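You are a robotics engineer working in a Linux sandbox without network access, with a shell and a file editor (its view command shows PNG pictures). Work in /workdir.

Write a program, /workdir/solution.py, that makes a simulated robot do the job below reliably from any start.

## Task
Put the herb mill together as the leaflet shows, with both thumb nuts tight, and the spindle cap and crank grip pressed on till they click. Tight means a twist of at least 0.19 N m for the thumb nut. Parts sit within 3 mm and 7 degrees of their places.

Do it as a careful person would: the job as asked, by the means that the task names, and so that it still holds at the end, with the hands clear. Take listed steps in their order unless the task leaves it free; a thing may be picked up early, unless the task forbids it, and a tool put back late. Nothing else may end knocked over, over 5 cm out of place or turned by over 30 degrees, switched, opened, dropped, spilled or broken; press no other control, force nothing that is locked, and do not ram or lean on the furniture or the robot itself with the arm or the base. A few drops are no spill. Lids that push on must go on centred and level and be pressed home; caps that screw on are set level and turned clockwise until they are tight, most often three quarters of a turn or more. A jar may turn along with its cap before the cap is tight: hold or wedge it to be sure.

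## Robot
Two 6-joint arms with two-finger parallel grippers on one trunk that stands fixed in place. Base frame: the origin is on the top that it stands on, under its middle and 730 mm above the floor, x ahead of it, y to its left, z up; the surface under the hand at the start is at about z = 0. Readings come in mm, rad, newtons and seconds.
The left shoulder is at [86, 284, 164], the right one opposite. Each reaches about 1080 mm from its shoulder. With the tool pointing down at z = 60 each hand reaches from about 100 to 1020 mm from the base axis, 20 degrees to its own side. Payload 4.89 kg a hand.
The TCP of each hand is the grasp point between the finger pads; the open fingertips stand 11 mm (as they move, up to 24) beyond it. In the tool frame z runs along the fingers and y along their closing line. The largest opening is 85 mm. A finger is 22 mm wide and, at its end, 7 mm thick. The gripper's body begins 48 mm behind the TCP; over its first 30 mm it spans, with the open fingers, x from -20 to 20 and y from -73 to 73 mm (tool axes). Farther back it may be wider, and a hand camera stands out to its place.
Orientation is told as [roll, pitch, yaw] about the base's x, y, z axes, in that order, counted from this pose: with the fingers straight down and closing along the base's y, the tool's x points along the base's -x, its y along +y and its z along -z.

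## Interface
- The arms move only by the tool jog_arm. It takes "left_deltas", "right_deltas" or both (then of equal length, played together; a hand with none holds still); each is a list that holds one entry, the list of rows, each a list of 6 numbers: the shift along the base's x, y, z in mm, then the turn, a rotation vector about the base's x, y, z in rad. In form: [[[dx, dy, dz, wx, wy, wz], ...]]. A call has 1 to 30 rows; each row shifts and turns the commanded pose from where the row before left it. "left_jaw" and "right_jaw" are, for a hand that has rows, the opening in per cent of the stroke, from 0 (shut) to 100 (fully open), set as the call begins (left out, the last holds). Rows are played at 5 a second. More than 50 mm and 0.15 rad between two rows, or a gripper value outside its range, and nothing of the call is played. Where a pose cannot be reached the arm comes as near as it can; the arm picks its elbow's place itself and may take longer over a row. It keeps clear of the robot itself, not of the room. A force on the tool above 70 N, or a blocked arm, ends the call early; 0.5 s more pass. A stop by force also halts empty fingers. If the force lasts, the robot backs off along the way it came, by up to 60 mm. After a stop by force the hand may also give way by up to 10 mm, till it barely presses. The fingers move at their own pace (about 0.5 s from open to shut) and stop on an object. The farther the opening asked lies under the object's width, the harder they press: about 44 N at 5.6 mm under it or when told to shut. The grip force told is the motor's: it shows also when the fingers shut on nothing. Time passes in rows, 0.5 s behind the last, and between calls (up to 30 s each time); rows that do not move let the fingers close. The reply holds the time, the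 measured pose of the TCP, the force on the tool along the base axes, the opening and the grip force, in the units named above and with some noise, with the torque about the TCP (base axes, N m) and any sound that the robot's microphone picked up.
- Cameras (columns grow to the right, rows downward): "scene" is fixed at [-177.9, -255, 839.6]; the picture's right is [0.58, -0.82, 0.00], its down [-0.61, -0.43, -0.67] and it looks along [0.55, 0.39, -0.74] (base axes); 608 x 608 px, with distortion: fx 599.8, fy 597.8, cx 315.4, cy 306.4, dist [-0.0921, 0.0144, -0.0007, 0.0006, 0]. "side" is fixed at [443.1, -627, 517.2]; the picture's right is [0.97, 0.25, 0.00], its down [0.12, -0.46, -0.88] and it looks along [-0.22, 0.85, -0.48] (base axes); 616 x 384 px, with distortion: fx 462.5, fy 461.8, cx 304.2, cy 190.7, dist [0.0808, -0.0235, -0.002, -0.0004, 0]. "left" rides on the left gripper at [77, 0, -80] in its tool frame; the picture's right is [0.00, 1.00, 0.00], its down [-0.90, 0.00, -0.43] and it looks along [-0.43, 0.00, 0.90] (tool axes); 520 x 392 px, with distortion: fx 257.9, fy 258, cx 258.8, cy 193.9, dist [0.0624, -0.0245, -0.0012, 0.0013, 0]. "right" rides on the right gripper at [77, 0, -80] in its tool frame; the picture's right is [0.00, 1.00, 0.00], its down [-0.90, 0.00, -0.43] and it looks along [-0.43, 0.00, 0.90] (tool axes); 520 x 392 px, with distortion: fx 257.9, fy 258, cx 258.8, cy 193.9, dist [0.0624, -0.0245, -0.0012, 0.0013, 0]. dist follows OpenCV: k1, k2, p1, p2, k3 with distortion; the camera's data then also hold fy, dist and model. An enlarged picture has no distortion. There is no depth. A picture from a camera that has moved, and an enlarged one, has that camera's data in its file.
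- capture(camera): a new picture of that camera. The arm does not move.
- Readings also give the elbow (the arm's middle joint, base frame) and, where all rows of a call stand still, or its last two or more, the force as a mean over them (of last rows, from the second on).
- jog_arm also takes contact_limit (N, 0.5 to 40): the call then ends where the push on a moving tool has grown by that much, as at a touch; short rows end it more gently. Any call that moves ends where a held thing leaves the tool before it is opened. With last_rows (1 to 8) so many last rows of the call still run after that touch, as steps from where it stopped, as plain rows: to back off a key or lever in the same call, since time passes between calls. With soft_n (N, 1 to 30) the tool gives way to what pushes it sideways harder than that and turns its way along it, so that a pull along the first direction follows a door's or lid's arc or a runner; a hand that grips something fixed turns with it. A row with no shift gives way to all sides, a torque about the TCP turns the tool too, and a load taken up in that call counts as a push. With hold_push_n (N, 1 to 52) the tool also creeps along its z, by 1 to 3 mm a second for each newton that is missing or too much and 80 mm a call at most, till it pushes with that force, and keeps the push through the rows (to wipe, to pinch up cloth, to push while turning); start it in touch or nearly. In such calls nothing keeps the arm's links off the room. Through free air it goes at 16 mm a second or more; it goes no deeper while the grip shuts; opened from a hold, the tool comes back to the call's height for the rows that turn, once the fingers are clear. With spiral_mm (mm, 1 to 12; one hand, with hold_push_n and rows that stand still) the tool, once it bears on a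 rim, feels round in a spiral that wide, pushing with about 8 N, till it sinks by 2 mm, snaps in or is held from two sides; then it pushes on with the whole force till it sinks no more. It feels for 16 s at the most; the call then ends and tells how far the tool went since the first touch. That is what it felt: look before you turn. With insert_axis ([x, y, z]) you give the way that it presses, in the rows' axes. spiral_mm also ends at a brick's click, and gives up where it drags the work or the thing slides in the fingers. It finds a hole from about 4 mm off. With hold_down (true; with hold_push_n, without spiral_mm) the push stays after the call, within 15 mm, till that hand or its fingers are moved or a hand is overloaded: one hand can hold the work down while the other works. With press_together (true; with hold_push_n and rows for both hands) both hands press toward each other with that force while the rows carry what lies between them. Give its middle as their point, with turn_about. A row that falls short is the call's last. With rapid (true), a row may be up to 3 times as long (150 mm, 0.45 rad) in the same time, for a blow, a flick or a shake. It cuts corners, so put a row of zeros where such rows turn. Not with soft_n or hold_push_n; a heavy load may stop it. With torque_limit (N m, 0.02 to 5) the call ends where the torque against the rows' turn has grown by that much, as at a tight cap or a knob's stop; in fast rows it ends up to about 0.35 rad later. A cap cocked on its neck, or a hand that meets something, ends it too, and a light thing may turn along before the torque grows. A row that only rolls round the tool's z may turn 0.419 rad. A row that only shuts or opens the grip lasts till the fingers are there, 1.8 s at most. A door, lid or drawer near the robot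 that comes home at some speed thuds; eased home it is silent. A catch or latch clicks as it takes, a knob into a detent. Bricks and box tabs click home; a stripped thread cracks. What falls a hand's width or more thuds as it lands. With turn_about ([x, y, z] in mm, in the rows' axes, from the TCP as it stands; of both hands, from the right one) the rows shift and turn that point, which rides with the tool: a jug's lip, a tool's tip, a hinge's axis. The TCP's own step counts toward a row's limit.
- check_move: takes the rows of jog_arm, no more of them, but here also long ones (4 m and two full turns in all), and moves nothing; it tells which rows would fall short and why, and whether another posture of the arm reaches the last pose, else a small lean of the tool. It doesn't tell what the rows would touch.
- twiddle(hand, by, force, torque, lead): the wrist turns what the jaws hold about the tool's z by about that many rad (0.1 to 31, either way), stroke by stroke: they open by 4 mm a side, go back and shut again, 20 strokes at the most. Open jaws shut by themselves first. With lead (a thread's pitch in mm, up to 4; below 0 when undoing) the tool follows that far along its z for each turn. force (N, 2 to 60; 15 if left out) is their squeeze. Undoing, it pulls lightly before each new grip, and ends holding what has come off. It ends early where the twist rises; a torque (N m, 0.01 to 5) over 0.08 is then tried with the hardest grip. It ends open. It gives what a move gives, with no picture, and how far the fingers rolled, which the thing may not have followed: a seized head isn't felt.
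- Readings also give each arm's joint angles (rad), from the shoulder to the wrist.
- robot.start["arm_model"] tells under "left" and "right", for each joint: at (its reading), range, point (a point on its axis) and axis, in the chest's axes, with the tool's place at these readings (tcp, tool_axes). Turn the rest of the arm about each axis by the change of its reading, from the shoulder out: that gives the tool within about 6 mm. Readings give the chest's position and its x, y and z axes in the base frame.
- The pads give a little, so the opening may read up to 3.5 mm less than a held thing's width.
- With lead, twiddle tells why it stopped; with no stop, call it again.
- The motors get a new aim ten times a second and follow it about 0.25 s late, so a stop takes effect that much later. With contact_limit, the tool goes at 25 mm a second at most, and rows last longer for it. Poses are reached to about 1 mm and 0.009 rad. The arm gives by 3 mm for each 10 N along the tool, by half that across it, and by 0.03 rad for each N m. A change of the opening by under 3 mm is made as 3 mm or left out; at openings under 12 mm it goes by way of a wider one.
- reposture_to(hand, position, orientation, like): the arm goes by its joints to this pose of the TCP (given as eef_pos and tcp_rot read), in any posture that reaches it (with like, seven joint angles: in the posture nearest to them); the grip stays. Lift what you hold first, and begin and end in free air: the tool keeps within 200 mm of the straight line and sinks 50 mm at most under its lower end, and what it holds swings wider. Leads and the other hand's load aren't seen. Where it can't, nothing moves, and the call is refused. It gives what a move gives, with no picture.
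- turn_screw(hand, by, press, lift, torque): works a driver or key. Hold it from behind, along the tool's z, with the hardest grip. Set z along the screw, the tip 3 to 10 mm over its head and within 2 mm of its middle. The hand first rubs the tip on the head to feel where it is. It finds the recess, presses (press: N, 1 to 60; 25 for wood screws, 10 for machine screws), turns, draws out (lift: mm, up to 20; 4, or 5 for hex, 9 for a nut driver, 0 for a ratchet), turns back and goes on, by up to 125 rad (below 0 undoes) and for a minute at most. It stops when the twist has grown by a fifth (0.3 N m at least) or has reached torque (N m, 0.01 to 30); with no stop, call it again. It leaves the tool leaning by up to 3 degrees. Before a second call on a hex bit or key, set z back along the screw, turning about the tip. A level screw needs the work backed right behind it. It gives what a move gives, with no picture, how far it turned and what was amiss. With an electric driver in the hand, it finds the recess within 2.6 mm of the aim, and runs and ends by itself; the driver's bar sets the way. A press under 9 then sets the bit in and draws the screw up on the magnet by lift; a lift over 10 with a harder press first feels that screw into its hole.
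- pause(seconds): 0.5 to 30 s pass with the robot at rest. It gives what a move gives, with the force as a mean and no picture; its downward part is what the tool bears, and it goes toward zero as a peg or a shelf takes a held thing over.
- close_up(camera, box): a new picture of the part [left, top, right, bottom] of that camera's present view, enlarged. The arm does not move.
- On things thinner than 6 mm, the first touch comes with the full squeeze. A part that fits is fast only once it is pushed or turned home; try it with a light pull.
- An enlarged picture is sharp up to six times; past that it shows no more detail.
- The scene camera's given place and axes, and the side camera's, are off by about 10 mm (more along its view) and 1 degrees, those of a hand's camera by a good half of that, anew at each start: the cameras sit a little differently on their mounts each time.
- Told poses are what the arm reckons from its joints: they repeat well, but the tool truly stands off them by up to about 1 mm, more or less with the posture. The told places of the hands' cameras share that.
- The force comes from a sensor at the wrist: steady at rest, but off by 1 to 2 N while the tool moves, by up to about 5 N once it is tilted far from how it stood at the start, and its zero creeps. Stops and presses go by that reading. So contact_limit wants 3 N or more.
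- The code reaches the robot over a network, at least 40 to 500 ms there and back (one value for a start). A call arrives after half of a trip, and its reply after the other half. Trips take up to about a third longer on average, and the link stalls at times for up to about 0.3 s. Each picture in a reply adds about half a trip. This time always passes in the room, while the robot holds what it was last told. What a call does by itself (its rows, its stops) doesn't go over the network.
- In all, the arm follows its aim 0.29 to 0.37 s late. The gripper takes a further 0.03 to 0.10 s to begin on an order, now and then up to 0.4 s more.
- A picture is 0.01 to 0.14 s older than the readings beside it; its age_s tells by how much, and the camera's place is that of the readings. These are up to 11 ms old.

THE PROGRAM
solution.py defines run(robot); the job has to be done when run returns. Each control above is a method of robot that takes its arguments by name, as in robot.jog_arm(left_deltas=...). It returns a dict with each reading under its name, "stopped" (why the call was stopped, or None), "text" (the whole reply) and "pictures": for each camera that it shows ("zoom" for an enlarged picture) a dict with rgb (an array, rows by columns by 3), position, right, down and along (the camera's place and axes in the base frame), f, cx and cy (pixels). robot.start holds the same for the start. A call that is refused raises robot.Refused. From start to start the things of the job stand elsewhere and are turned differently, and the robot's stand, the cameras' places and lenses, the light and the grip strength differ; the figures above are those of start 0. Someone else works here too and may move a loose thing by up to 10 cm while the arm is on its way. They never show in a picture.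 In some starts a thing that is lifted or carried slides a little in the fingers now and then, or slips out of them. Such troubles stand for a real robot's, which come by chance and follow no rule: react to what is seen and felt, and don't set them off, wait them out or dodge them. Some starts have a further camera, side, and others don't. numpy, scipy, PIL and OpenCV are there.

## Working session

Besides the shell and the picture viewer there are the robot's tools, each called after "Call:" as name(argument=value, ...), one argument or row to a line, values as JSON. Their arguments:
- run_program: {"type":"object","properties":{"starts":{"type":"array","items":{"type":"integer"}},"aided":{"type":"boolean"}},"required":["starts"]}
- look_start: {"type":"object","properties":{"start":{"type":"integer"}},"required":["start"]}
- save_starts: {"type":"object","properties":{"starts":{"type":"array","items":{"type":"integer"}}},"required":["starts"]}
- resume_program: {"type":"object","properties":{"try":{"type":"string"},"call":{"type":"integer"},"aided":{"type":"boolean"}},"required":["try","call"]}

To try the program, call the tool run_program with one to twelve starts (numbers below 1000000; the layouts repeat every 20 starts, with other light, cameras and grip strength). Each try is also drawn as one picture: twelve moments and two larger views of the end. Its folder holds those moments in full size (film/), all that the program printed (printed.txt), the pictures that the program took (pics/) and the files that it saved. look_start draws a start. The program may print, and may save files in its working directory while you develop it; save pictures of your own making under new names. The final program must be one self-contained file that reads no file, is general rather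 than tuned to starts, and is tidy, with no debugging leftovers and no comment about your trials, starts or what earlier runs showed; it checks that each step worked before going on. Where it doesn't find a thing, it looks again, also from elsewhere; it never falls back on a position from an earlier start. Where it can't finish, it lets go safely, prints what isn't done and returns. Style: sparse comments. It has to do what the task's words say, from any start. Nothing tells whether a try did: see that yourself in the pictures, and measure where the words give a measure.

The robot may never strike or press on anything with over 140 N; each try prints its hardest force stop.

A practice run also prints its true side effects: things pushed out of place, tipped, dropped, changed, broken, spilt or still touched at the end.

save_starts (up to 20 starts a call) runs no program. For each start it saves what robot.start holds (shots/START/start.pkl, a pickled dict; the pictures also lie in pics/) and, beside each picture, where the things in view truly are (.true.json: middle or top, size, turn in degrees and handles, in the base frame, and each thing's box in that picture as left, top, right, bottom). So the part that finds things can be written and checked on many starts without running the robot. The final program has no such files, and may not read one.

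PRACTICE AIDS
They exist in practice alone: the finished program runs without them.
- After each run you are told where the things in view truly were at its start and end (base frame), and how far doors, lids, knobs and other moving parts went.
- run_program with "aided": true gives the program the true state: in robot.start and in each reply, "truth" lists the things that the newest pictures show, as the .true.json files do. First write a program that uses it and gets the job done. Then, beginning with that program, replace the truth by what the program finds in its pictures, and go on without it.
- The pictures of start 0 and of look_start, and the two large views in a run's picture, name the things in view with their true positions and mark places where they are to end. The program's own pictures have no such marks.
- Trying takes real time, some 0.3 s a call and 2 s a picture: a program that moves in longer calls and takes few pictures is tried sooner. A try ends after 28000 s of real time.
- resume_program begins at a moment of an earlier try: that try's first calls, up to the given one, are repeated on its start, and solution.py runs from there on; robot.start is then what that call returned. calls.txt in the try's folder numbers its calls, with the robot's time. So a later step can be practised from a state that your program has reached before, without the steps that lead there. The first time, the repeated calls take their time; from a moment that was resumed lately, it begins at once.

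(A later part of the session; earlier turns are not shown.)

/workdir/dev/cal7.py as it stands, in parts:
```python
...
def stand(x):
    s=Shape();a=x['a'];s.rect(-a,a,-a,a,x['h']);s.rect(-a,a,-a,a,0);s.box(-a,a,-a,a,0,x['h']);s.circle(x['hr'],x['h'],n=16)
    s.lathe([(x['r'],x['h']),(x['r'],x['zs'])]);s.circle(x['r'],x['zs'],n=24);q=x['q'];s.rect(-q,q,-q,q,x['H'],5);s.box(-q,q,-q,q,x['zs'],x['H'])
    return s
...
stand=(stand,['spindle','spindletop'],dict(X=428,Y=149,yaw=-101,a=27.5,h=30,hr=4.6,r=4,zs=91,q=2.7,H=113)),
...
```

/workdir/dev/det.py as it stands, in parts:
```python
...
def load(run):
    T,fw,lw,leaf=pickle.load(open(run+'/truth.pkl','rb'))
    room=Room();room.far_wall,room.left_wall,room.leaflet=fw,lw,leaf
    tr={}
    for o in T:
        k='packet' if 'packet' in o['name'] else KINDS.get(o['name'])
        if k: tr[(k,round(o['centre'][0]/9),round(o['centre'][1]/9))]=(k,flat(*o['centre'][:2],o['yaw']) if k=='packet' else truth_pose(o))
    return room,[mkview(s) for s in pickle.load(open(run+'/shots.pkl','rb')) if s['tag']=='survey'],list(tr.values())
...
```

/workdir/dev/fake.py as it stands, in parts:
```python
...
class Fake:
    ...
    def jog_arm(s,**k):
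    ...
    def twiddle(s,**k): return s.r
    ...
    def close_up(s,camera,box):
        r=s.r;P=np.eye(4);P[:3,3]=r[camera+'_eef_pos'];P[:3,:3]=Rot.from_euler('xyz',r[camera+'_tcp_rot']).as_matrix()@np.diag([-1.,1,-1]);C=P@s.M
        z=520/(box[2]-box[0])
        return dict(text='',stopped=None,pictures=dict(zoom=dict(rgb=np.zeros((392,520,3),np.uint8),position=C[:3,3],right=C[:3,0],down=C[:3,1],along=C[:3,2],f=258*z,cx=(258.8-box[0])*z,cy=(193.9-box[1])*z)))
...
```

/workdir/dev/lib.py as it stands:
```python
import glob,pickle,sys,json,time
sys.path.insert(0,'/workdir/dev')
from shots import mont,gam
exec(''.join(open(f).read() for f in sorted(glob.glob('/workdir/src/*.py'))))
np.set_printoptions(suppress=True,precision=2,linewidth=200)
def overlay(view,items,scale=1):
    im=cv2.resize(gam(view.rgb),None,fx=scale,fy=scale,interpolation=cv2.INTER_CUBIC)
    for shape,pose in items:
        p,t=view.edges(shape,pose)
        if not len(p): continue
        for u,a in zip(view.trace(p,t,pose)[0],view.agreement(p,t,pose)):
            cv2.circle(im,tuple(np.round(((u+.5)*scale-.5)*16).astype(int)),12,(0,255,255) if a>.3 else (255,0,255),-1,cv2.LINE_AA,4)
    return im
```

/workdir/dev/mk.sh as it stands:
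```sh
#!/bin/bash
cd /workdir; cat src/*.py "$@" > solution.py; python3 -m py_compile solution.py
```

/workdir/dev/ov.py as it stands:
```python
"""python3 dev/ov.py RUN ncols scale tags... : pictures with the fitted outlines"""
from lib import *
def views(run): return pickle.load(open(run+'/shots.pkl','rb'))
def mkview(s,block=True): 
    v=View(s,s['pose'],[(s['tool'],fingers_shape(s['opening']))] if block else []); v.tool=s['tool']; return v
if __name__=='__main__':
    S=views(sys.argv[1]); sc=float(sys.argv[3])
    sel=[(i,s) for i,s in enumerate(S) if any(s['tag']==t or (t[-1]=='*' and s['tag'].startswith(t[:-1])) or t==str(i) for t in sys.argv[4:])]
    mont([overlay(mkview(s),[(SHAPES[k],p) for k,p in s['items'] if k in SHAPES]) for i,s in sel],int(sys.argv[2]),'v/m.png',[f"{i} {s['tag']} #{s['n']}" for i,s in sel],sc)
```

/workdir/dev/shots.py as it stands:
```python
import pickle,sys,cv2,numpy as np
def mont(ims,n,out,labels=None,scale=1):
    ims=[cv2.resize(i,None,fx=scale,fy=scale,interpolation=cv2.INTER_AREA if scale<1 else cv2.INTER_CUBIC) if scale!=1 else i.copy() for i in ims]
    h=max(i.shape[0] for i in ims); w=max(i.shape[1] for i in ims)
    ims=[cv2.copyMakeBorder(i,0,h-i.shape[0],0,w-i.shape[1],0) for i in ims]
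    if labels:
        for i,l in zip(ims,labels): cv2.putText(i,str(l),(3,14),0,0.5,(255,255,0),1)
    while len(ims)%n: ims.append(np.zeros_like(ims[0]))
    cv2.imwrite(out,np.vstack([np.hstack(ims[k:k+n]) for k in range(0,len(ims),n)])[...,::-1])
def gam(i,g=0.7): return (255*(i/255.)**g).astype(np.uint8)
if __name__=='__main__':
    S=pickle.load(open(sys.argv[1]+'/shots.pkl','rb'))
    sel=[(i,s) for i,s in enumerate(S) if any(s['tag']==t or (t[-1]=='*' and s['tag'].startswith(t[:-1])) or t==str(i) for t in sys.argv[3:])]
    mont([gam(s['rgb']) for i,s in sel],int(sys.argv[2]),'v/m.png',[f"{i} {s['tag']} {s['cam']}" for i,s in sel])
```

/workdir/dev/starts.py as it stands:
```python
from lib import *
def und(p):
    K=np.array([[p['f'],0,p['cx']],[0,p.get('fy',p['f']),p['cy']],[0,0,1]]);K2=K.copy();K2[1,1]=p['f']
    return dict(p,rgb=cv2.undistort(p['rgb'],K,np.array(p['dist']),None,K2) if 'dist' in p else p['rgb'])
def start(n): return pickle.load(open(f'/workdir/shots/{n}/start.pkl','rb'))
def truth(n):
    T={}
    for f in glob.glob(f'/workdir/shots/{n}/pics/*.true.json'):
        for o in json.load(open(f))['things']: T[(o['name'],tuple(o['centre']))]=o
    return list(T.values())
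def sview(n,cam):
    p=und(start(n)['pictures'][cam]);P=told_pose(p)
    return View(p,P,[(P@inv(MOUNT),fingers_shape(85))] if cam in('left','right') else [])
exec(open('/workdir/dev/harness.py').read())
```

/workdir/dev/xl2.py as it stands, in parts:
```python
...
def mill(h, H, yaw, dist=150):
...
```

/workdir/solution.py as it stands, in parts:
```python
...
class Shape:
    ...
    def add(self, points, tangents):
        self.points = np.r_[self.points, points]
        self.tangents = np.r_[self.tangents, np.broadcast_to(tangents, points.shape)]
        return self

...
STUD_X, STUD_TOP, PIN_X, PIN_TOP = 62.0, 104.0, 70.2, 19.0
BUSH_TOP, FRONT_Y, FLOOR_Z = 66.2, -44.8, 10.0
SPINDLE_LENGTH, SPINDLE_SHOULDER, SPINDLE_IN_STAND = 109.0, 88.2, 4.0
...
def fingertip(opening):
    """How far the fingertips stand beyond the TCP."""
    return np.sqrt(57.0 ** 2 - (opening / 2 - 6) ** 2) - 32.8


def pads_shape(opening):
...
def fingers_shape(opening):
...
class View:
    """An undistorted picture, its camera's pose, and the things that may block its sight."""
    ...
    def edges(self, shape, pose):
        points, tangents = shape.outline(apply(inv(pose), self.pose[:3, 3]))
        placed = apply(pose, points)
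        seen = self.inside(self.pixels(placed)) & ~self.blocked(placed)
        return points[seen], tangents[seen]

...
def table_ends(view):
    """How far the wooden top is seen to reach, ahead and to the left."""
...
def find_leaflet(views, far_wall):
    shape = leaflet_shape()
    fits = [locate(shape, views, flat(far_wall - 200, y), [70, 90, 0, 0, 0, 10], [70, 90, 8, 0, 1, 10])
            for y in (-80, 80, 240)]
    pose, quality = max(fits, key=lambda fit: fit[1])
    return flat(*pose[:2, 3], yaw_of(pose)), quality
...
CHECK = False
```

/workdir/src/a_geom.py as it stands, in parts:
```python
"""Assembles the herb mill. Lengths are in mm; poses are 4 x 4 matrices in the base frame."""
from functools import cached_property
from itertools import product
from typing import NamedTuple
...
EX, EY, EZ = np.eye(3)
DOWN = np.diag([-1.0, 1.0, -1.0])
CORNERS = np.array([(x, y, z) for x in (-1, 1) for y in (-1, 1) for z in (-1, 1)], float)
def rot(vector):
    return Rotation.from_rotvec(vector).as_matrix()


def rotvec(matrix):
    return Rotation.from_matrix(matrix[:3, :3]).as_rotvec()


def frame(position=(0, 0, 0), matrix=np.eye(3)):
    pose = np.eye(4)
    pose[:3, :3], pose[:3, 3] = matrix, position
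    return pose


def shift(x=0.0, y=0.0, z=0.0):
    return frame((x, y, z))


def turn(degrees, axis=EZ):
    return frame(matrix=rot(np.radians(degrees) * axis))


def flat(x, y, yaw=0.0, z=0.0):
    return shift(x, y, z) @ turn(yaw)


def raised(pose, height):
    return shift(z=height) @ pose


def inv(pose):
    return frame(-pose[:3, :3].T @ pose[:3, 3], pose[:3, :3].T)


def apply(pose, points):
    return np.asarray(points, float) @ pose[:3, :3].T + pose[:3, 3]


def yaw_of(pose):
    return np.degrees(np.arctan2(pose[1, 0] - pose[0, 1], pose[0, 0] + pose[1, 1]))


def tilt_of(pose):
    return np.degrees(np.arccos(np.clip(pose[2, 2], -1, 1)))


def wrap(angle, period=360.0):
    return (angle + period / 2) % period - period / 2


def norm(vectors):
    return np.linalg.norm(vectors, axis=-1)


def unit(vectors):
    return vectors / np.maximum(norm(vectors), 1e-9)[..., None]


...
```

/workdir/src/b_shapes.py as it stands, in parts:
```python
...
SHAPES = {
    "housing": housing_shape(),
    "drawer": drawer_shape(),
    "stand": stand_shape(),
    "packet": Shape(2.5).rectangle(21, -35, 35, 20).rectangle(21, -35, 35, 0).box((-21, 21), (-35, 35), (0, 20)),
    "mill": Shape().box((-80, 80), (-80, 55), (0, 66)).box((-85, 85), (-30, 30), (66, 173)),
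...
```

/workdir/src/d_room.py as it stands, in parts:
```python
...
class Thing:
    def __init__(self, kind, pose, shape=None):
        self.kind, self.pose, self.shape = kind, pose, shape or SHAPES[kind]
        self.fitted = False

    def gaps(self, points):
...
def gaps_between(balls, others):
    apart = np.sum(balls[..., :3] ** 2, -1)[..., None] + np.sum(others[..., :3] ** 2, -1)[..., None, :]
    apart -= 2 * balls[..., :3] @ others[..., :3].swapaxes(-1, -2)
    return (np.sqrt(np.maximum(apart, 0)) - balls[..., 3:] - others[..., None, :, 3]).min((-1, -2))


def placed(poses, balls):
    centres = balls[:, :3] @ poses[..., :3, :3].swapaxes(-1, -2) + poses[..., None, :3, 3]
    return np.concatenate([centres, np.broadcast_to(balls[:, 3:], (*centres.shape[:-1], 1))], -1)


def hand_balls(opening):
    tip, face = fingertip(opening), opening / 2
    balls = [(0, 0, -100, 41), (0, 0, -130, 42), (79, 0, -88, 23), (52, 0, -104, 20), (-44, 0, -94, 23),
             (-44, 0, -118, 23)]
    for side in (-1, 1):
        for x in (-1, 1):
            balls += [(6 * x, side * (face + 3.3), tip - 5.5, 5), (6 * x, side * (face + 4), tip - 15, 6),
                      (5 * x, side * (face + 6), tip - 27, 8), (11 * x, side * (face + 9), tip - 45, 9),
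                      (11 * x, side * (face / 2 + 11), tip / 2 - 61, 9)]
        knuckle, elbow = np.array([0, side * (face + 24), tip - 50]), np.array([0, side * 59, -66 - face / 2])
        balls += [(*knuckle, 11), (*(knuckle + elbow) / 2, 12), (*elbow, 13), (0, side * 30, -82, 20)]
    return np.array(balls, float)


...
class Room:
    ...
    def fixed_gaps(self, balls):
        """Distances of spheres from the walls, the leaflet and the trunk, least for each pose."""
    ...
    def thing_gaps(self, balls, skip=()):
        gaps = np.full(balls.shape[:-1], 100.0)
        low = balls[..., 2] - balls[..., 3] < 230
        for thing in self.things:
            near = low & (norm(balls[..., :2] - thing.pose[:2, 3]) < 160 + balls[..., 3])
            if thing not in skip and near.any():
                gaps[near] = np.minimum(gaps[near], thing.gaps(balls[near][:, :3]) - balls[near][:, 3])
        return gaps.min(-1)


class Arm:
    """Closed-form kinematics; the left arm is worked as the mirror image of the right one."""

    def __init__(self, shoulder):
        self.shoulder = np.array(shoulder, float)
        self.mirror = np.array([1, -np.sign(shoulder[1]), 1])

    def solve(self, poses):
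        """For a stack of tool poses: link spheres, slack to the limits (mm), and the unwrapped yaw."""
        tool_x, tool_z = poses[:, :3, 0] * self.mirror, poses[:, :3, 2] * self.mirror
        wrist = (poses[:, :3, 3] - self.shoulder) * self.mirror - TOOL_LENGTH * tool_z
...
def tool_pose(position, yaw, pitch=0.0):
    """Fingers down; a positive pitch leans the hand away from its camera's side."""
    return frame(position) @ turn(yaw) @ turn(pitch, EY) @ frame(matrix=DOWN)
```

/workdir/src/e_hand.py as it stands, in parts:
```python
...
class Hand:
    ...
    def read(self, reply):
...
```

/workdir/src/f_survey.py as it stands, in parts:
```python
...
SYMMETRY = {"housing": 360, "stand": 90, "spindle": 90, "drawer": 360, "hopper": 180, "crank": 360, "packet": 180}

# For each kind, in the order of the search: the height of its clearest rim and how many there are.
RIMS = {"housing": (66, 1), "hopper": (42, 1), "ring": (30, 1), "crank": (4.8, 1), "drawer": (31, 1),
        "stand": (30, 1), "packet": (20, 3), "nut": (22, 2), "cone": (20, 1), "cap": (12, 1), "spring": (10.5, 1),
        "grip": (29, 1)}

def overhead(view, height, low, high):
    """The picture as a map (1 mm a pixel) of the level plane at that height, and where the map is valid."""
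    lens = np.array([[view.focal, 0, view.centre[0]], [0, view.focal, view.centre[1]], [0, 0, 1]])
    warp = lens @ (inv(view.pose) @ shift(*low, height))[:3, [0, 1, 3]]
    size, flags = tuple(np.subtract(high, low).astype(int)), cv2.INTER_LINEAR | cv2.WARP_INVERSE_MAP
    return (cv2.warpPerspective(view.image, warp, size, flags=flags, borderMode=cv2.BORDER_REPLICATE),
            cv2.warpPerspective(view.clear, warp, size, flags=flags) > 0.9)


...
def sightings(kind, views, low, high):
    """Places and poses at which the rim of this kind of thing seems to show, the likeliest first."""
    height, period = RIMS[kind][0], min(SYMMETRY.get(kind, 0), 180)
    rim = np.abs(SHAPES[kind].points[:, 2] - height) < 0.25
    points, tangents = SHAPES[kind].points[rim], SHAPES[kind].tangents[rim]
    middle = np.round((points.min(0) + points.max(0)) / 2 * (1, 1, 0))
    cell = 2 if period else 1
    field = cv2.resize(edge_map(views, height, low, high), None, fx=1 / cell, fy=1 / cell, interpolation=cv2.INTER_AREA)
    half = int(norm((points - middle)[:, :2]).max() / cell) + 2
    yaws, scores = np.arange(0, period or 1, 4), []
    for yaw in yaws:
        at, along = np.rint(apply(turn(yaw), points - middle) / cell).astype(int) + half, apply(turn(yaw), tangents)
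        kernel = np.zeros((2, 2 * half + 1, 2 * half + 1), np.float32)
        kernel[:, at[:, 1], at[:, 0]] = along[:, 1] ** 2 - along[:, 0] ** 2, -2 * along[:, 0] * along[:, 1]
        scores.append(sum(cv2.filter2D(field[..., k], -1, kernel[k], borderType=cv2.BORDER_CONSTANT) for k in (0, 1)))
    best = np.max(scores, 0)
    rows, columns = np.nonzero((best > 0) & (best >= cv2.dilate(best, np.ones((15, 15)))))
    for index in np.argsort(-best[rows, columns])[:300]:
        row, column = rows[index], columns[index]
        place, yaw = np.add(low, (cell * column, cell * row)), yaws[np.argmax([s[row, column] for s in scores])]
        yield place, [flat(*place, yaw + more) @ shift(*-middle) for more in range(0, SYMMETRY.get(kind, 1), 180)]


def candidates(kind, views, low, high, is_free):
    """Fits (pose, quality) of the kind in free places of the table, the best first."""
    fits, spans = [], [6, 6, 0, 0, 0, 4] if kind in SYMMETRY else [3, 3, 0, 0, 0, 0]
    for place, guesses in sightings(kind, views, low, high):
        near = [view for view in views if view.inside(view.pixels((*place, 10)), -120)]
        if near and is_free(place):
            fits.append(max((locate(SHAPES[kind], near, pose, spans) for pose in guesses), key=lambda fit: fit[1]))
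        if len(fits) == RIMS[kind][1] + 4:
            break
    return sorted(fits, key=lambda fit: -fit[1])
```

```bash
cd /workdir && python3 - <<'E'
s=open('src/f_survey.py').read()
a=s.index('# For each kind');b=s.index('def overhead')
s=s[:a]+'''
class Look(NamedTuple):
    rim: float      # height of the clearest rim
    period: int     # turn after which that rim repeats; 0 if it is round
    count: int
    sure: float     # match that leaves no doubt in a view of the whole table
    least: float    # match that a close view must reach


LOOKS = {"housing": Look(66, 180, 1, 0.55, 0.5), "hopper": Look(42, 180, 1, 0.55, 0.5),
         "ring": Look(30, 0, 1, 0.7, 0.55), "crank": Look(11.9, 0, 1, 0.74, 0.55),
         "drawer": Look(31, 180, 1, 0.71, 0.55), "stand": Look(30, 90, 1, 0.69, 0.5),
         "packet": Look(20, 180, 3, 0.86, 0.86), "nut": Look(22, 0, 2, 0.74, 0.45), "cone": Look(20, 0, 1, 0.72, 0.4),
         "cap": Look(12, 0, 1, 0.76, 0.5), "spring": Look(10.5, 0, 1, 0.8, 0.35), "grip": Look(29, 0, 1, 0.65, 0.3)}


'''+s[b:]
s=s.replace('''    height, period = RIMS[kind][0], min(SYMMETRY.get(kind, 0), 180)
    rim = np.abs(SHAPES[kind].points[:, 2] - height) < 0.25
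    points, tangents = SHAPES[kind].points[rim], SHAPES[kind].tangents[rim]
''','''    height, period, points, tangents = *LOOKS[kind][:2], SHAPES[kind].points, SHAPES[kind].tangents
    rim = (np.abs(points[:, 2] - height) < 0.25) & ((period > 0) | (np.abs(np.sum(points * tangents, 1)) < 1e-6))
    points, tangents = points[rim], tangents[rim]
''')
s=s.replace('''    fits, spans = [], [6, 6, 0, 0, 0, 4] if kind in SYMMETRY else [3, 3, 0, 0, 0, 0]
''','''    fits, spans = [], [6, 6, 0, 0, 0, 4] if LOOKS[kind].period else [3, 3, 0, 0, 0, 100 * (kind in SYMMETRY)]
''').replace("RIMS[kind][1] + 4","LOOKS[kind].count + 3")
open('src/f_survey.py','w').write(s)
s=open('dev/det.py').read()
s=s.replace("RIMS[kind][1]","LOOKS[kind].count").replace("in RIMS","in LOOKS").replace("q>.4","q>(.85 if kind=='packet' else .4)")
open('dev/det.py','w').write(s)
E
cd dev; python3 -m cProfile -s tottime det.py ../runs/015_start1 ../runs/015_start9 | head -24 | cut -c1-330
```

```text
../runs/015_start1
hous .81* .23 | hopp .79* .30 | ring .93* .49[packet] | cran .62* .47[cap] | draw .74* .64 | stan .80* .65[packet] | pack .98* .97* .96* .69 | nut .84* .80* .60[cone] | cone .85* .45[spring] | cap .77* .66[spring] | spri .65* .48[grip] | grip .43 .42 19 s
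../runs/015_start9
hous .82* .28[hopper] | hopp .84* .22 | ring .85* .42[packet] | cran .85* .35[nut] | draw .74* .52 | stan .77* .58[packet] | pack .96* .96* .95* .57 | nut .87* .81* .42[grip] | cone .78* .48[grip] | cap .86* .52[spring] | spri .66* .32[grip] | grip .56* .33 17 s
         9461691 function calls (9402730 primitive calls) in 36.137 seconds

   Ordered by: internal time

   ncalls  tottime  percall  cumtime  percall filename:lineno(function)
   666246    8.447    0.000    8.447    0.000 {method 'reduce' of 'numpy.ufunc' objects}
    67808    6.168    0.000   12.273    0.000 <string>:131(hides)
      840    5.744    0.007    5.744    0.007 {filter2D}
    17582    2.439    0.000    3.844    0.000 <string>:344(trace)
      576    1.570    0.003    1.570    0.003 {warpPerspective}
   445338    0.980    0.000    0.980    0.000 _methods.py:98(_clip)
     2202    0.852    0.000    5.223    0.002 <string>:352(agreement)
     3767    0.700    0.000    1.463    0.000 <string>:362(nearest_edges)
    79758    0.661    0.000    0.927    0.000 _index_tricks_impl.py:344(__getitem__)
   165290    0.553    0.000    1.080    0.000 <string>:47(inv)
   150016    0.545    0.000    0.583    0.000 <string>:51(apply)
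     8416    0.443    0.000    4.741    0.001 <string>:140(outline)
    14386    0.380    0.000    1.155    0.000 <string>:319(inside)
    81824    0.376    0.000    1.405    0.000 _linalg.py:2623(norm)
    44609    0.358    0.000    1.492    0.000 <string>:71(unit)
```

```bash
cd /workdir && cat > src/e_hand.py <<'E'
# ---------------------------------------------------------------- moving a hand and looking with it

FLIP = frame(matrix=DOWN)
MOUNT = shift(77, 0, -80) @ turn(-25.51, EY) @ turn(90)
PICTURE, STROKE, PALM = np.array([520.0, 392.0]), 85.0, 48.0
CRUISE = 55.0


class Failed(Exception):
    """A step did not work."""


def told_pose(picture):
    axes = np.c_[picture["right"], picture["down"], picture["along"]]
    return frame(picture["position"], Rotation.from_matrix(axes).as_matrix())


def rows_between(poses):
    return [np.r_[b[:3, 3] - a[:3, 3], rotvec(b @ inv(a))].tolist() for a, b in zip(poses, poses[1:])]


def camera_at(position, yaw, pitch=0.0):
    """The tool pose that puts the hand's camera at this position."""
    return tool_pose(position, yaw, pitch) @ shift(*-MOUNT[:3, 3])


def around(shape, pose, margin):
    """Points that enclose the shape at the pose, with a margin."""
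    points = apply(pose, shape.points[::3])
    return (points[:, None] + margin * np.r_[np.eye(3), -np.eye(3)]).reshape(-1, 3)


class Hand:
    def __init__(self, robot, side, room):
        self.robot, self.side, self.room, self.other = robot, side, room, None
        self.arm = Arm(np.add(robot.start["arm_model"][side]["point"][0], robot.start["chest position"]))
        self.lens = robot.start["pictures"][side]
        self.mount, self.bias = MOUNT, np.zeros(3)
        self.load, self.grasp, self.grip = None, None, None
        self.read(robot.start)
        self.aim, self.rests = self.pose, 3

    def read(self, reply):
        self.reply = reply
        self.pose = frame(reply[self.side + "_eef_pos"],
                          Rotation.from_euler("xyz", reply[self.side + "_tcp_rot"]).as_matrix() @ DOWN)
        self.opening = float(np.clip(reply[self.side + "_gripper_width"], 0, STROKE))
        if self.load:
            self.load.pose = self.pose @ self.grasp

    @property
    def yaw(self):
        return yaw_of(self.aim @ FLIP)

    @property
    def carried(self):
        return (self.load, self.grasp) if self.load else None

    def lose_aim(self):
        self.aim, self.rests = self.pose, 0

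    def play(self, poses, opening=None, **options):
        """Runs through the poses, one row each; returns why it stopped early, if it did."""
        if opening is not None:
            options[self.side + "_jaw"] = float(np.clip(100 * opening / STROKE, 0, 100))
        for first in range(0, len(poses), 30):
            stretch = [self.aim, *poses[first:first + 30]]
            self.read(self.robot.jog_arm(**{self.side + "_deltas": [rows_between(stretch)]}, **options))
            self.aim, stopped = stretch[-1], self.reply["stopped"]
            if stopped and "row's line" in stopped:
                way = unit(self.aim[:3, 3] - stretch[0][:3, 3])
                self.aim = shift(*way * (way @ (self.pose - self.aim)[:3, 3])) @ self.aim
            elif stopped or "hold_push_n" in options or "out of reach" in self.reply["text"]:
                self.lose_aim()
            if self.load and (self.opening < self.grip.width - 4.5 or "left the tool" in (stopped or "")):
                part, self.load = self.load, None
                part.known = False
                raise Failed(f"the {part.kind} slipped out of the fingers")
            if stopped:
                return stopped
        return None

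    def rest(self):
        """In free air the tool scatters about its commanded pose, so the mean of its stops tells that pose."""
        self.rests += 1
        gain = max(1 / self.rests, 0.15)
        self.aim = frame(self.aim[:3, 3] + gain * (self.pose - self.aim)[:3, 3],
                         rot(gain * rotvec(self.pose @ inv(self.aim))) @ self.aim[:3, :3])

    def line(self, start, end, step=35.0):
        """Poses after start up to end, turning the way that the wrist's range allows."""
        first, last = yaw_of(start @ FLIP), yaw_of(end @ FLIP)
        swing = wrap(last - first)
        swing += 360 * np.round((np.diff(self.arm.solve(np.array([start, end]))[2])[0] - swing) / 360)
        lean, way = rotvec(turn(-last) @ end @ inv(start) @ turn(first)), end[:3, 3] - start[:3, 3]
        count = int(np.ceil(max(norm(way) / step, (np.radians(abs(swing)) + norm(lean)) / 0.14, 1)))
        share = np.arange(1, count + 1)[:, None] / count
        poses = np.tile(np.eye(4), (count, 1, 1))
        poses[:, :3, :3] = rot(np.radians(first + share * swing) * EZ) @ rot(share * lean)
        poses[:, :3, :3] = poses[:, :3, :3] @ (turn(-first) @ start)[:3, :3]
        poses[:, :3, 3] = start[:3, 3] + share * way
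        return poses

    def move(self, pose, step=35.0, still=0, opening=None, **options):
        return self.play([*self.line(self.aim, pose, step), *[pose] * still], opening, **options)

    def set_opening(self, opening):
        self.play([self.aim] * 2, opening)

    def let_go(self, extra=12.0):
        self.load = None
        self.set_opening(self.opening + extra)

    def balls(self):
        return np.r_[self.arm.solve(self.pose[None])[0][0], placed(self.pose, hand_balls(self.opening))]

    def slack(self, poses, opening, load=None, skip=(), margin=12.0):
        """Per pose, the mm to spare over the arm's limits and the margins kept from everything."""
        poses = np.array(poses)
        links, limits, _ = self.arm.solve(poses)
        hand = placed(poses, hand_balls(opening))
        gaps = [limits, gaps_between(hand, links[:, :30]) - 5, 100 * (lowest(hand) + 1),
                self.room.thing_gaps(links[:, 4:], skip) - 4]
        if load:
            hand = np.concatenate([hand, placed(poses @ load[1], load[0].shape.balls)], 1)
            skip = (*skip, load[0])
        moving = np.concatenate([links[:, 4:], hand], 1)
        gaps += [self.room.fixed_gaps(moving) - 6, gaps_between(moving, self.other.balls()) - 15,
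                 gaps_between(hand, links[:, :4]) - 12, self.room.thing_gaps(hand, skip) - margin]
        return np.min(gaps, 0)

    def route(self, start, goal, opening, load=None):
        """The lowest free way up, across and down; None if there is none."""
        ends = self.slack([start, goal], opening, load, margin=0)
        if ends[1] < 0:
            return None
        inward = -np.sign(self.arm.shoulder[1])
        hubs = [None] + [self.arm.shoulder[:2] + (x, inward * y) for x, y in ((290, 220), (220, 380), (340, 90))]
        below = np.r_[hand_balls(opening), placed(load[1], load[0].shape.balls)] if load else hand_balls(opening)
        level = max(start[2, 3], goal[2, 3])
        if norm((goal - start)[:2, 3]) > 100:
            level = max(level, CRUISE + start[2, 3] - lowest(placed(start, below)))
        for rise in (0, 25, 55, 90, 140, 200):
            above = [raised(pose, level + rise - pose[2, 3]) for pose in (start, goal)]
            upright = np.r_[self.line(start, above[0], 25), self.line(above[1], goal, 25)]
            if self.slack(upright, opening, load, margin=0).min() < min(ends[0], 0) - 1:
                continue
            for hub in hubs:
                corners = list(above)
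                if hub is not None:
                    halfway = self.arm.solve(np.array(above))[2].mean()
                    corners.insert(1, tool_pose((*hub, level + rise), halfway))
                across = np.concatenate([[above[0]], *[self.line(a, b) for a, b in zip(corners, corners[1:])]])
                spare = self.slack(across, opening, load)
                smooth = np.abs(np.diff(self.arm.solve(across)[2])).max() < 60
                if smooth and spare[1:].min() >= min(spare[0], 0) and spare[0] >= min(ends[0], 0) * (rise > 100):
                    corners = [start, *corners, goal]
                    legs = [[*self.line(a, b), b] for a, b in zip(corners, corners[1:]) if np.abs(a - b).max() > 1e-3]
                    return [pose for leg in legs for pose in leg] or [goal]
        return None

    def way_to(self, goal, opening, beyond=()):
        """A route from here that the robot itself also accepts, the poses beyond it included."""
        path = self.route(self.aim, goal, opening, self.carried)
        if path:
            coarse = [self.aim, *path[::-(1 + len(path) // 27)][::-1], *beyond]
            if "fall short" not in self.robot.check_move(**{self.side + "_deltas": [rows_between(coarse)]})["text"]:
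                return path
        return None

    def follow(self, path, opening=None):
        stopped = self.play([*path, path[-1]], opening)
        if stopped or norm((self.pose - path[-1])[:3, 3]) > 8:
            self.lose_aim()
            raise Failed(f"the {self.side} hand did not get through")
        self.rest()

    def travel(self, poses, opening=None):
        """Travels to the first of the poses that has room about it and a free way to it; returns its index."""
        width, tries = self.opening if opening is None else opening, 0
        for first in range(0, len(poses), 40):
            for index in first + np.flatnonzero(self.slack(poses[first:first + 40], width, self.carried, margin=2) > 0):
                path, tries = self.way_to(poses[index], width), tries + 1
                if path:
                    self.follow(path, opening)
                    return index
                if tries == 40:
                    break
        raise Failed(f"the {self.side} hand has no free way")

    def settle(self, goal):
        """Comes to a pose in free air as closely as the joints' steps allow."""
        for _ in range(3):
            if self.rests > 2 and norm((self.pose - goal)[:3, 3]) < 0.65 and norm(rotvec(self.pose @ inv(goal))) < 0.006:
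                break
            self.move(goal, 12.0, still=1)
            self.rest()

    def rise(self, least=0.0):
        """Goes straight up until hand and load are clear of everything on the table."""
        heights = np.arange(least, 160, 8.0)
        poses = np.array([raised(self.aim, height) for height in heights])
        balls = placed(poses, hand_balls(self.opening))
        if self.load:
            balls = np.concatenate([balls, placed(poses @ self.grasp, self.load.shape.balls)], 1)
        clear = (self.room.thing_gaps(balls, (self.load,)) > 6) & (lowest(balls) > 20)
        if self.move(poses[np.argmax(clear) if clear.any() else -1], 15.0, still=1):
            raise Failed(f"the {self.side} hand is held back")
        self.rest()

    def zoom(self, box):
        return self.robot.close_up(camera=self.side, box=[float(edge) for edge in box])["pictures"]["zoom"]

    def calibrate(self):
        """Finds how the camera truly sits on the hand, from where it sees the open finger pads."""
        self.play([self.aim] * 3, STROKE)
        picture = self.zoom((90, 190, 430, 392))
        pads, quality = locate(pads_shape(85.2), [View(picture, MOUNT)], np.eye(4), [12, 12, 12, 0, 0, 0],
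                               [12, 12, 12, 2, 2, 2])
        self.mount = inv(pads) @ MOUNT
        self.bias = self.pose[:3, 3] - (told_pose(picture) @ inv(MOUNT))[:3, 3]
        return quality

    def view(self, box, skip=()):
        """An enlarged view; all known things but the skipped ones may block it."""
        picture = self.zoom(box)
        tool = shift(*self.bias) @ told_pose(picture) @ inv(MOUNT)
        blockers = [(thing.pose, thing.shape) for thing in self.room.things if thing.known and thing not in skip]
        return View(picture, tool @ self.mount, [(tool, fingers_shape(self.opening)), *blockers])

    def panorama(self):
        """The whole field of view in four enlarged, overlapping views."""
        return [self.view(np.r_[PICTURE * (x, y), PICTURE * (x + 0.54, y + 0.54)]) for x in (0, 0.46) for y in (0, 0.46)]

    def pixels(self, pose, points):
        local = apply(inv(pose @ self.mount), points)
        return local[:, :2] / np.maximum(local[:, 2:], 1) * self.lens["f"] + (self.lens["cx"], self.lens["cy"])

    def look(self, points, skip=()):
        """An enlarged view that takes in the points."""
        pixels = self.pixels(self.pose, points)
        half = PICTURE * np.clip((np.ptp(pixels, axis=0) / PICTURE).max(), 1 / 6, 1) / 2
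        middle = np.clip((pixels.min(0) + pixels.max(0)) / 2, half, PICTURE - half)
        return self.view(np.r_[middle - half, middle + half], skip)

    def go_and_see(self, points, distance, slant=0.0, yaw=None, insist=1.0):
        """Takes the camera to where it sees the points, as near to the distance, slant and yaw as may be."""
        yaw = self.yaw if yaw is None else yaw
        top = np.r_[(points.min(0) + points.max(0))[:2] / 2, points[:, 2].max()]
        points, options = points[::1 + len(points) // 60], []
        for further, lean, pitch, swing in product((0, 45, 110), (0, 0.25, 0.5), (0, 20, 35), range(-180, 180, 20)):
            eye = top + (distance + further) * (EZ - (slant + lean) * turn(yaw + swing)[:3, 0])
            pose = camera_at(eye, yaw + swing, pitch)
            pixels = self.pixels(pose, points)
            unseen = np.any((pixels < 8) | (pixels > PICTURE - 8), 1)
            unseen |= (pixels[:, 1] > 250) & (np.abs(pixels[:, 0] - 260) > 95)
            options.append((further / 60 + 3 * lean + pitch / 40 + insist * abs(swing) / 150 + 12 * unseen.mean(), pose))
        self.travel([pose for _, pose in sorted(options, key=lambda option: option[0])], None if self.load else STROKE)
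        self.play([self.aim])


E
python3 - <<'E'
s=open('src/d_room.py').read()
s=s.replace('''    def __init__(self, kind, pose, shape=None):
        self.kind, self.pose, self.shape = kind, pose, shape or SHAPES[kind]
        self.fitted = False
''','''    def __init__(self, kind, pose, known=True):
        self.kind, self.shape, self.pose = kind, SHAPES[kind], pose
        self.known, self.fitted = known, False
''')
s=s.replace('''def hand_balls(''','''def lowest(balls):
    return (balls[..., 2] - balls[..., 3]).min(-1)


def hand_balls(''')
s=s.replace("if thing not in skip and near.any():","if thing.known and thing not in skip and near.any():")
s=s.replace('''        return gaps.min(-1)


class Arm''','''        return gaps.min(-1)

    @contextmanager
    def supposing(self, things):
        """Plans for a while as if these were the things on the table."""
        actual, self.things = self.things, things
        try:
            yield
        finally:
            self.things = actual


class Arm''')
open('src/d_room.py','w').write(s)
s=open('src/a_geom.py').read()
s=s.replace("from functools","from contextlib import contextmanager\nfrom functools")
open('src/a_geom.py','w').write(s)
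E
cat > src/g_bench.py <<'E'
# ---------------------------------------------------------------- finding, picking and moving parts

ANY_YAW, ACROSS, ALONG = range(0, 360, 15), (90, 270), (0, 180)
PITCHES = (0, 15, -15, 25, -25, 35, -35, 45, -45)


class Grip(NamedTuple):
    point: tuple    # where the fingertips end, in the part's frame
    width: float
    yaws: tuple     # the hand's yaws in that frame


# The first grip of a kind is the one to fit it with; the others serve to bring it into the open.
GRIPS = {
    "housing": [Grip((0, 0, 61.5), 18, (0, 30, 150, 180, 210, 330))],
    "drawer": [Grip((0, y, 10), 55.4, ACROSS) for y in (13, 40, 66)],
    "spindle": [Grip((0, 0, 68), 8, ANY_YAW)],
    "spring": [Grip((0, 0, 2), 14.8, ANY_YAW)],
    "cone": [Grip((0, 0, 2), 31.3, ANY_YAW)],
    "ring": [Grip((0, 0, 16), 50, ANY_YAW)],
    "hopper": [Grip((0, 0, 20), 60, ANY_YAW)],
    "nut": [Grip((0, 0, 4), 24.7, ANY_YAW)],
    "crank": [Grip((0, 0, 2), 21.5, ALONG), Grip((35, 0, 1), 13.6, ALONG), Grip((PIN_X, 0, 6.5), 6, ANY_YAW)],
    "cap": [Grip((0, 0, 3), 20, ANY_YAW)],
    "grip": [Grip((0, 0, 10), 26, ANY_YAW)],
}


class Pick(NamedTuple):
    grip: Grip
    pose: np.ndarray
    hover: np.ndarray
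    opening: float


def grip_pose(part_pose, grip, yaw, pitch=0.0):
    pose = part_pose @ tool_pose(np.add(grip.point, 6 * EZ), yaw, pitch) @ shift(z=6 - fingertip(grip.width))
    dip = apply(part_pose, grip.point)[2] - 0.5 - lowest(placed(pose, hand_balls(grip.width)))
    return raised(pose, max(dip - (grip.point[2] > 8) * 5, 0) if pitch else 0)


def level(pose):
    return flat(*pose[:2, 3], yaw_of(pose), pose[2, 3])


class Bench:
    """The table with its loose parts, and the left hand that works there; the right one stands aside."""

    def __init__(self, robot):
        self.robot, self.room, self.table, self.reserved = robot, Room(), 0.5, []
        self.hand, self.idle = Hand(robot, "left", self.room), Hand(robot, "right", self.room)
        self.hand.other, self.idle.other = self.idle, self.hand
        self.room.things = [Thing(kind, np.eye(4), False) for kind in LOOKS for _ in range(LOOKS[kind].count)]
        self.room.things.append(Thing("spindle", np.eye(4), False))
        self.housing, self.stand, self.spindle = (self.all(kind)[0] for kind in ("housing", "stand", "spindle"))

    def all(self, kind):
        return [thing for thing in self.room.things if thing.kind == kind]

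    def measure_room(self):
        room, hands = self.room, (self.hand, self.idle)
        for _ in range(3):
            clear = min(hand.calibrate() for hand in hands) > 0.6
            views = [hand.view((0, 0, *PICTURE)) for hand in hands]
            room.far_wall, room.left_wall = table_ends(views[0])
            room.leaflet, quality = find_leaflet(views, room.far_wall)
            if clear and quality > 0.35:
                return self.idle.travel([tool_pose(self.idle.arm.shoulder + (x, -30, 180), 0) for x in (440, 380)])
            for hand in hands:
                hand.move(shift(-30, 0, 30) @ hand.aim, still=2)
        raise Failed("the cameras do not show the room clearly")

    def overview(self, x, y, height):
        self.hand.travel([camera_at((x + dx, y + dy, height), yaw, pitch) for dx, dy in ((0, 0), (40, -40), (-60, 0))
                          for pitch in (25, 0) for yaw in (-90, -45, 90, 45, 0, -135, 135)], STROKE)
        self.hand.play([self.hand.aim] * 2)
        return self.hand.panorama()

    def survey(self, x=330.0):
        """Looks over the whole table for everything whose place is not known."""
        views = [view for y in np.linspace(self.room.left_wall - 210, -170, 4) for view in self.overview(x, y, 390)]
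        for thing in self.room.things:
            if not thing.known and thing.kind in LOOKS:
                self.identify(thing, views, (-20, -330), (self.room.far_wall, self.room.left_wall))

    def is_free(self, place):
        spot = np.array([[[*place, 8, 5]]])
        bases = min(norm(place - hand.arm.shoulder[:2]) for hand in (self.hand, self.idle))
        return min(self.room.fixed_gaps(spot)[0], self.room.thing_gaps(spot)[0], bases - 95) > 0

    def identify(self, thing, views, low, high):
        """Takes the best sighting of the thing if it is beyond doubt, or else looks closely at the likely ones."""
        look = LOOKS[thing.kind]
        for pose, quality in candidates(thing.kind, views, low, high, self.is_free)[:3]:
            thing.pose = raised(pose, self.table)
            thing.known = quality > look.sure
            if not thing.known and thing.kind != "packet" and quality > 0.3:
                try:
                    self.see(thing, wary=True)
                except Failed:
                    continue
            if thing.known:
                for view in views:
                    view.blockers.append((thing.pose, thing.shape))
                if thing is self.stand and not self.spindle.fitted:
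                    self.spindle.pose, self.spindle.known = raised(thing.pose, SPINDLE_IN_STAND), True
                return

    def see(self, thing, yaw=None, span=6.0, wary=False):
        """Looks at the thing from close above and corrects its pose; tells whether it is there."""
        points = around(thing.shape, thing.pose, span + 2)
        thing.known = True
        self.hand.go_and_see(points, 110 + np.ptp(points[:, :2], axis=0).max() / 2, yaw=yaw)
        view = self.hand.look(points, skip=(thing,))
        swing = span * (thing.kind in SYMMETRY)
        pose, quality = locate(thing.shape, [view], thing.pose, [span, span, 0, 0, 0, swing],
                               [span, span, 0.4, 0, 0, swing])
        thing.known = quality > LOOKS[thing.kind].least
        if wary and thing.kind not in SYMMETRY:
            rivals = [locate(SHAPES[kind], [view], pose, [3, 3, 0, 0, 0, 0])[1] for kind in ("nut", "cap", "cone")
                      if kind != thing.kind]
            thing.known &= quality > max(rivals)
        if thing.known:
            thing.pose = pose
        return thing.known

    def find(self, thing, yaw=None):
        """Measures where the thing stands; if it has gone, searches first nearby and then everywhere."""
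        if thing is self.spindle and not thing.fitted and thing.known:
            self.find(self.stand, yaw)
            thing.pose = raised(self.stand.pose, SPINDLE_IN_STAND)
            return
        if thing.known and self.see(thing, yaw):
            return
        last = thing.pose[:2, 3].round()
        self.identify(thing, self.overview(*last, 300), last - 190, last + 190)
        for x in (330.0, 250.0):
            if thing.known and self.see(thing, yaw):
                return
            self.survey(x)
        if not (thing.known and self.see(thing, yaw)):
            raise Failed(f"the {thing.kind} is nowhere to be seen")

    def picks(self, part, grips, pitches, accept=None):
        """The ways to take the part that have room, the easiest first."""
        hand, found = self.hand, []
        for grip, pitch, spare in product(grips, pitches, (16, 9)):
            opening = min(grip.width + (8 if part is self.housing else spare), STROKE)
            poses = np.array([grip_pose(part.pose, grip, yaw, pitch) for yaw in grip.yaws])
            above = 12 + (0 if part is self.housing else part.shape.height - grip.point[2])
            slack = np.min([hand.slack(raised(poses, height), opening, skip=(part,), margin=3)
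                            for height in (0, above, max(above, 45))], 0)
            for pose, room in zip(poses, slack):
                effort = abs(pitch) / 2.5 + abs(wrap(yaw_of(pose @ FLIP) - hand.yaw)) / 40 + 3 * grips.index(grip)
                if room > 0:
                    found.append((effort - min(room, 15) - spare / 2, Pick(grip, pose, raised(pose, above), opening)))
        picks = (pick for _, pick in sorted(found, key=lambda entry: entry[0]))
        return filter(accept, picks) if accept else picks

    def take(self, part, picks):
        """Grips the part in the first of these ways that the arm can get to."""
        hand = self.hand
        for pick in islice(picks, 25):
            path = hand.way_to(pick.hover, pick.opening, [pick.pose])
            if path:
                break
        else:
            raise Failed(f"there is no way to grip the {part.kind}")
        hand.follow(path, pick.opening)
        view = hand.look(around(part.shape, part.pose, 5), skip=(part,))
        if locate(part.shape, [view], part.pose, [3, 3, 0, 0, 0, 2 * (part.kind in SYMMETRY)])[1] < 0.25:
            part.known = False
            raise Failed(f"the {part.kind} is no longer where it was")
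        if hand.move(pick.pose, 6.0, contact_limit=7) and norm((hand.pose - pick.pose)[:3, 3]) > 2:
            raise Failed(f"the fingers met something on their way to the {part.kind}")
        hand.settle(pick.pose)
        hand.set_opening(0)
        if not -4 < hand.opening - pick.grip.width < 2.5:
            hand.set_opening(pick.opening)
            raise Failed(f"the fingers did not close on the {part.kind}")
        hand.grasp = inv(hand.pose) @ part.pose
        hand.grasp[1, 3] -= apply(hand.grasp, pick.grip.point)[1]
        hand.load, hand.grip = part, pick.grip

    def lift(self, part, picks):
        self.take(part, picks)
        self.hand.rise(40)
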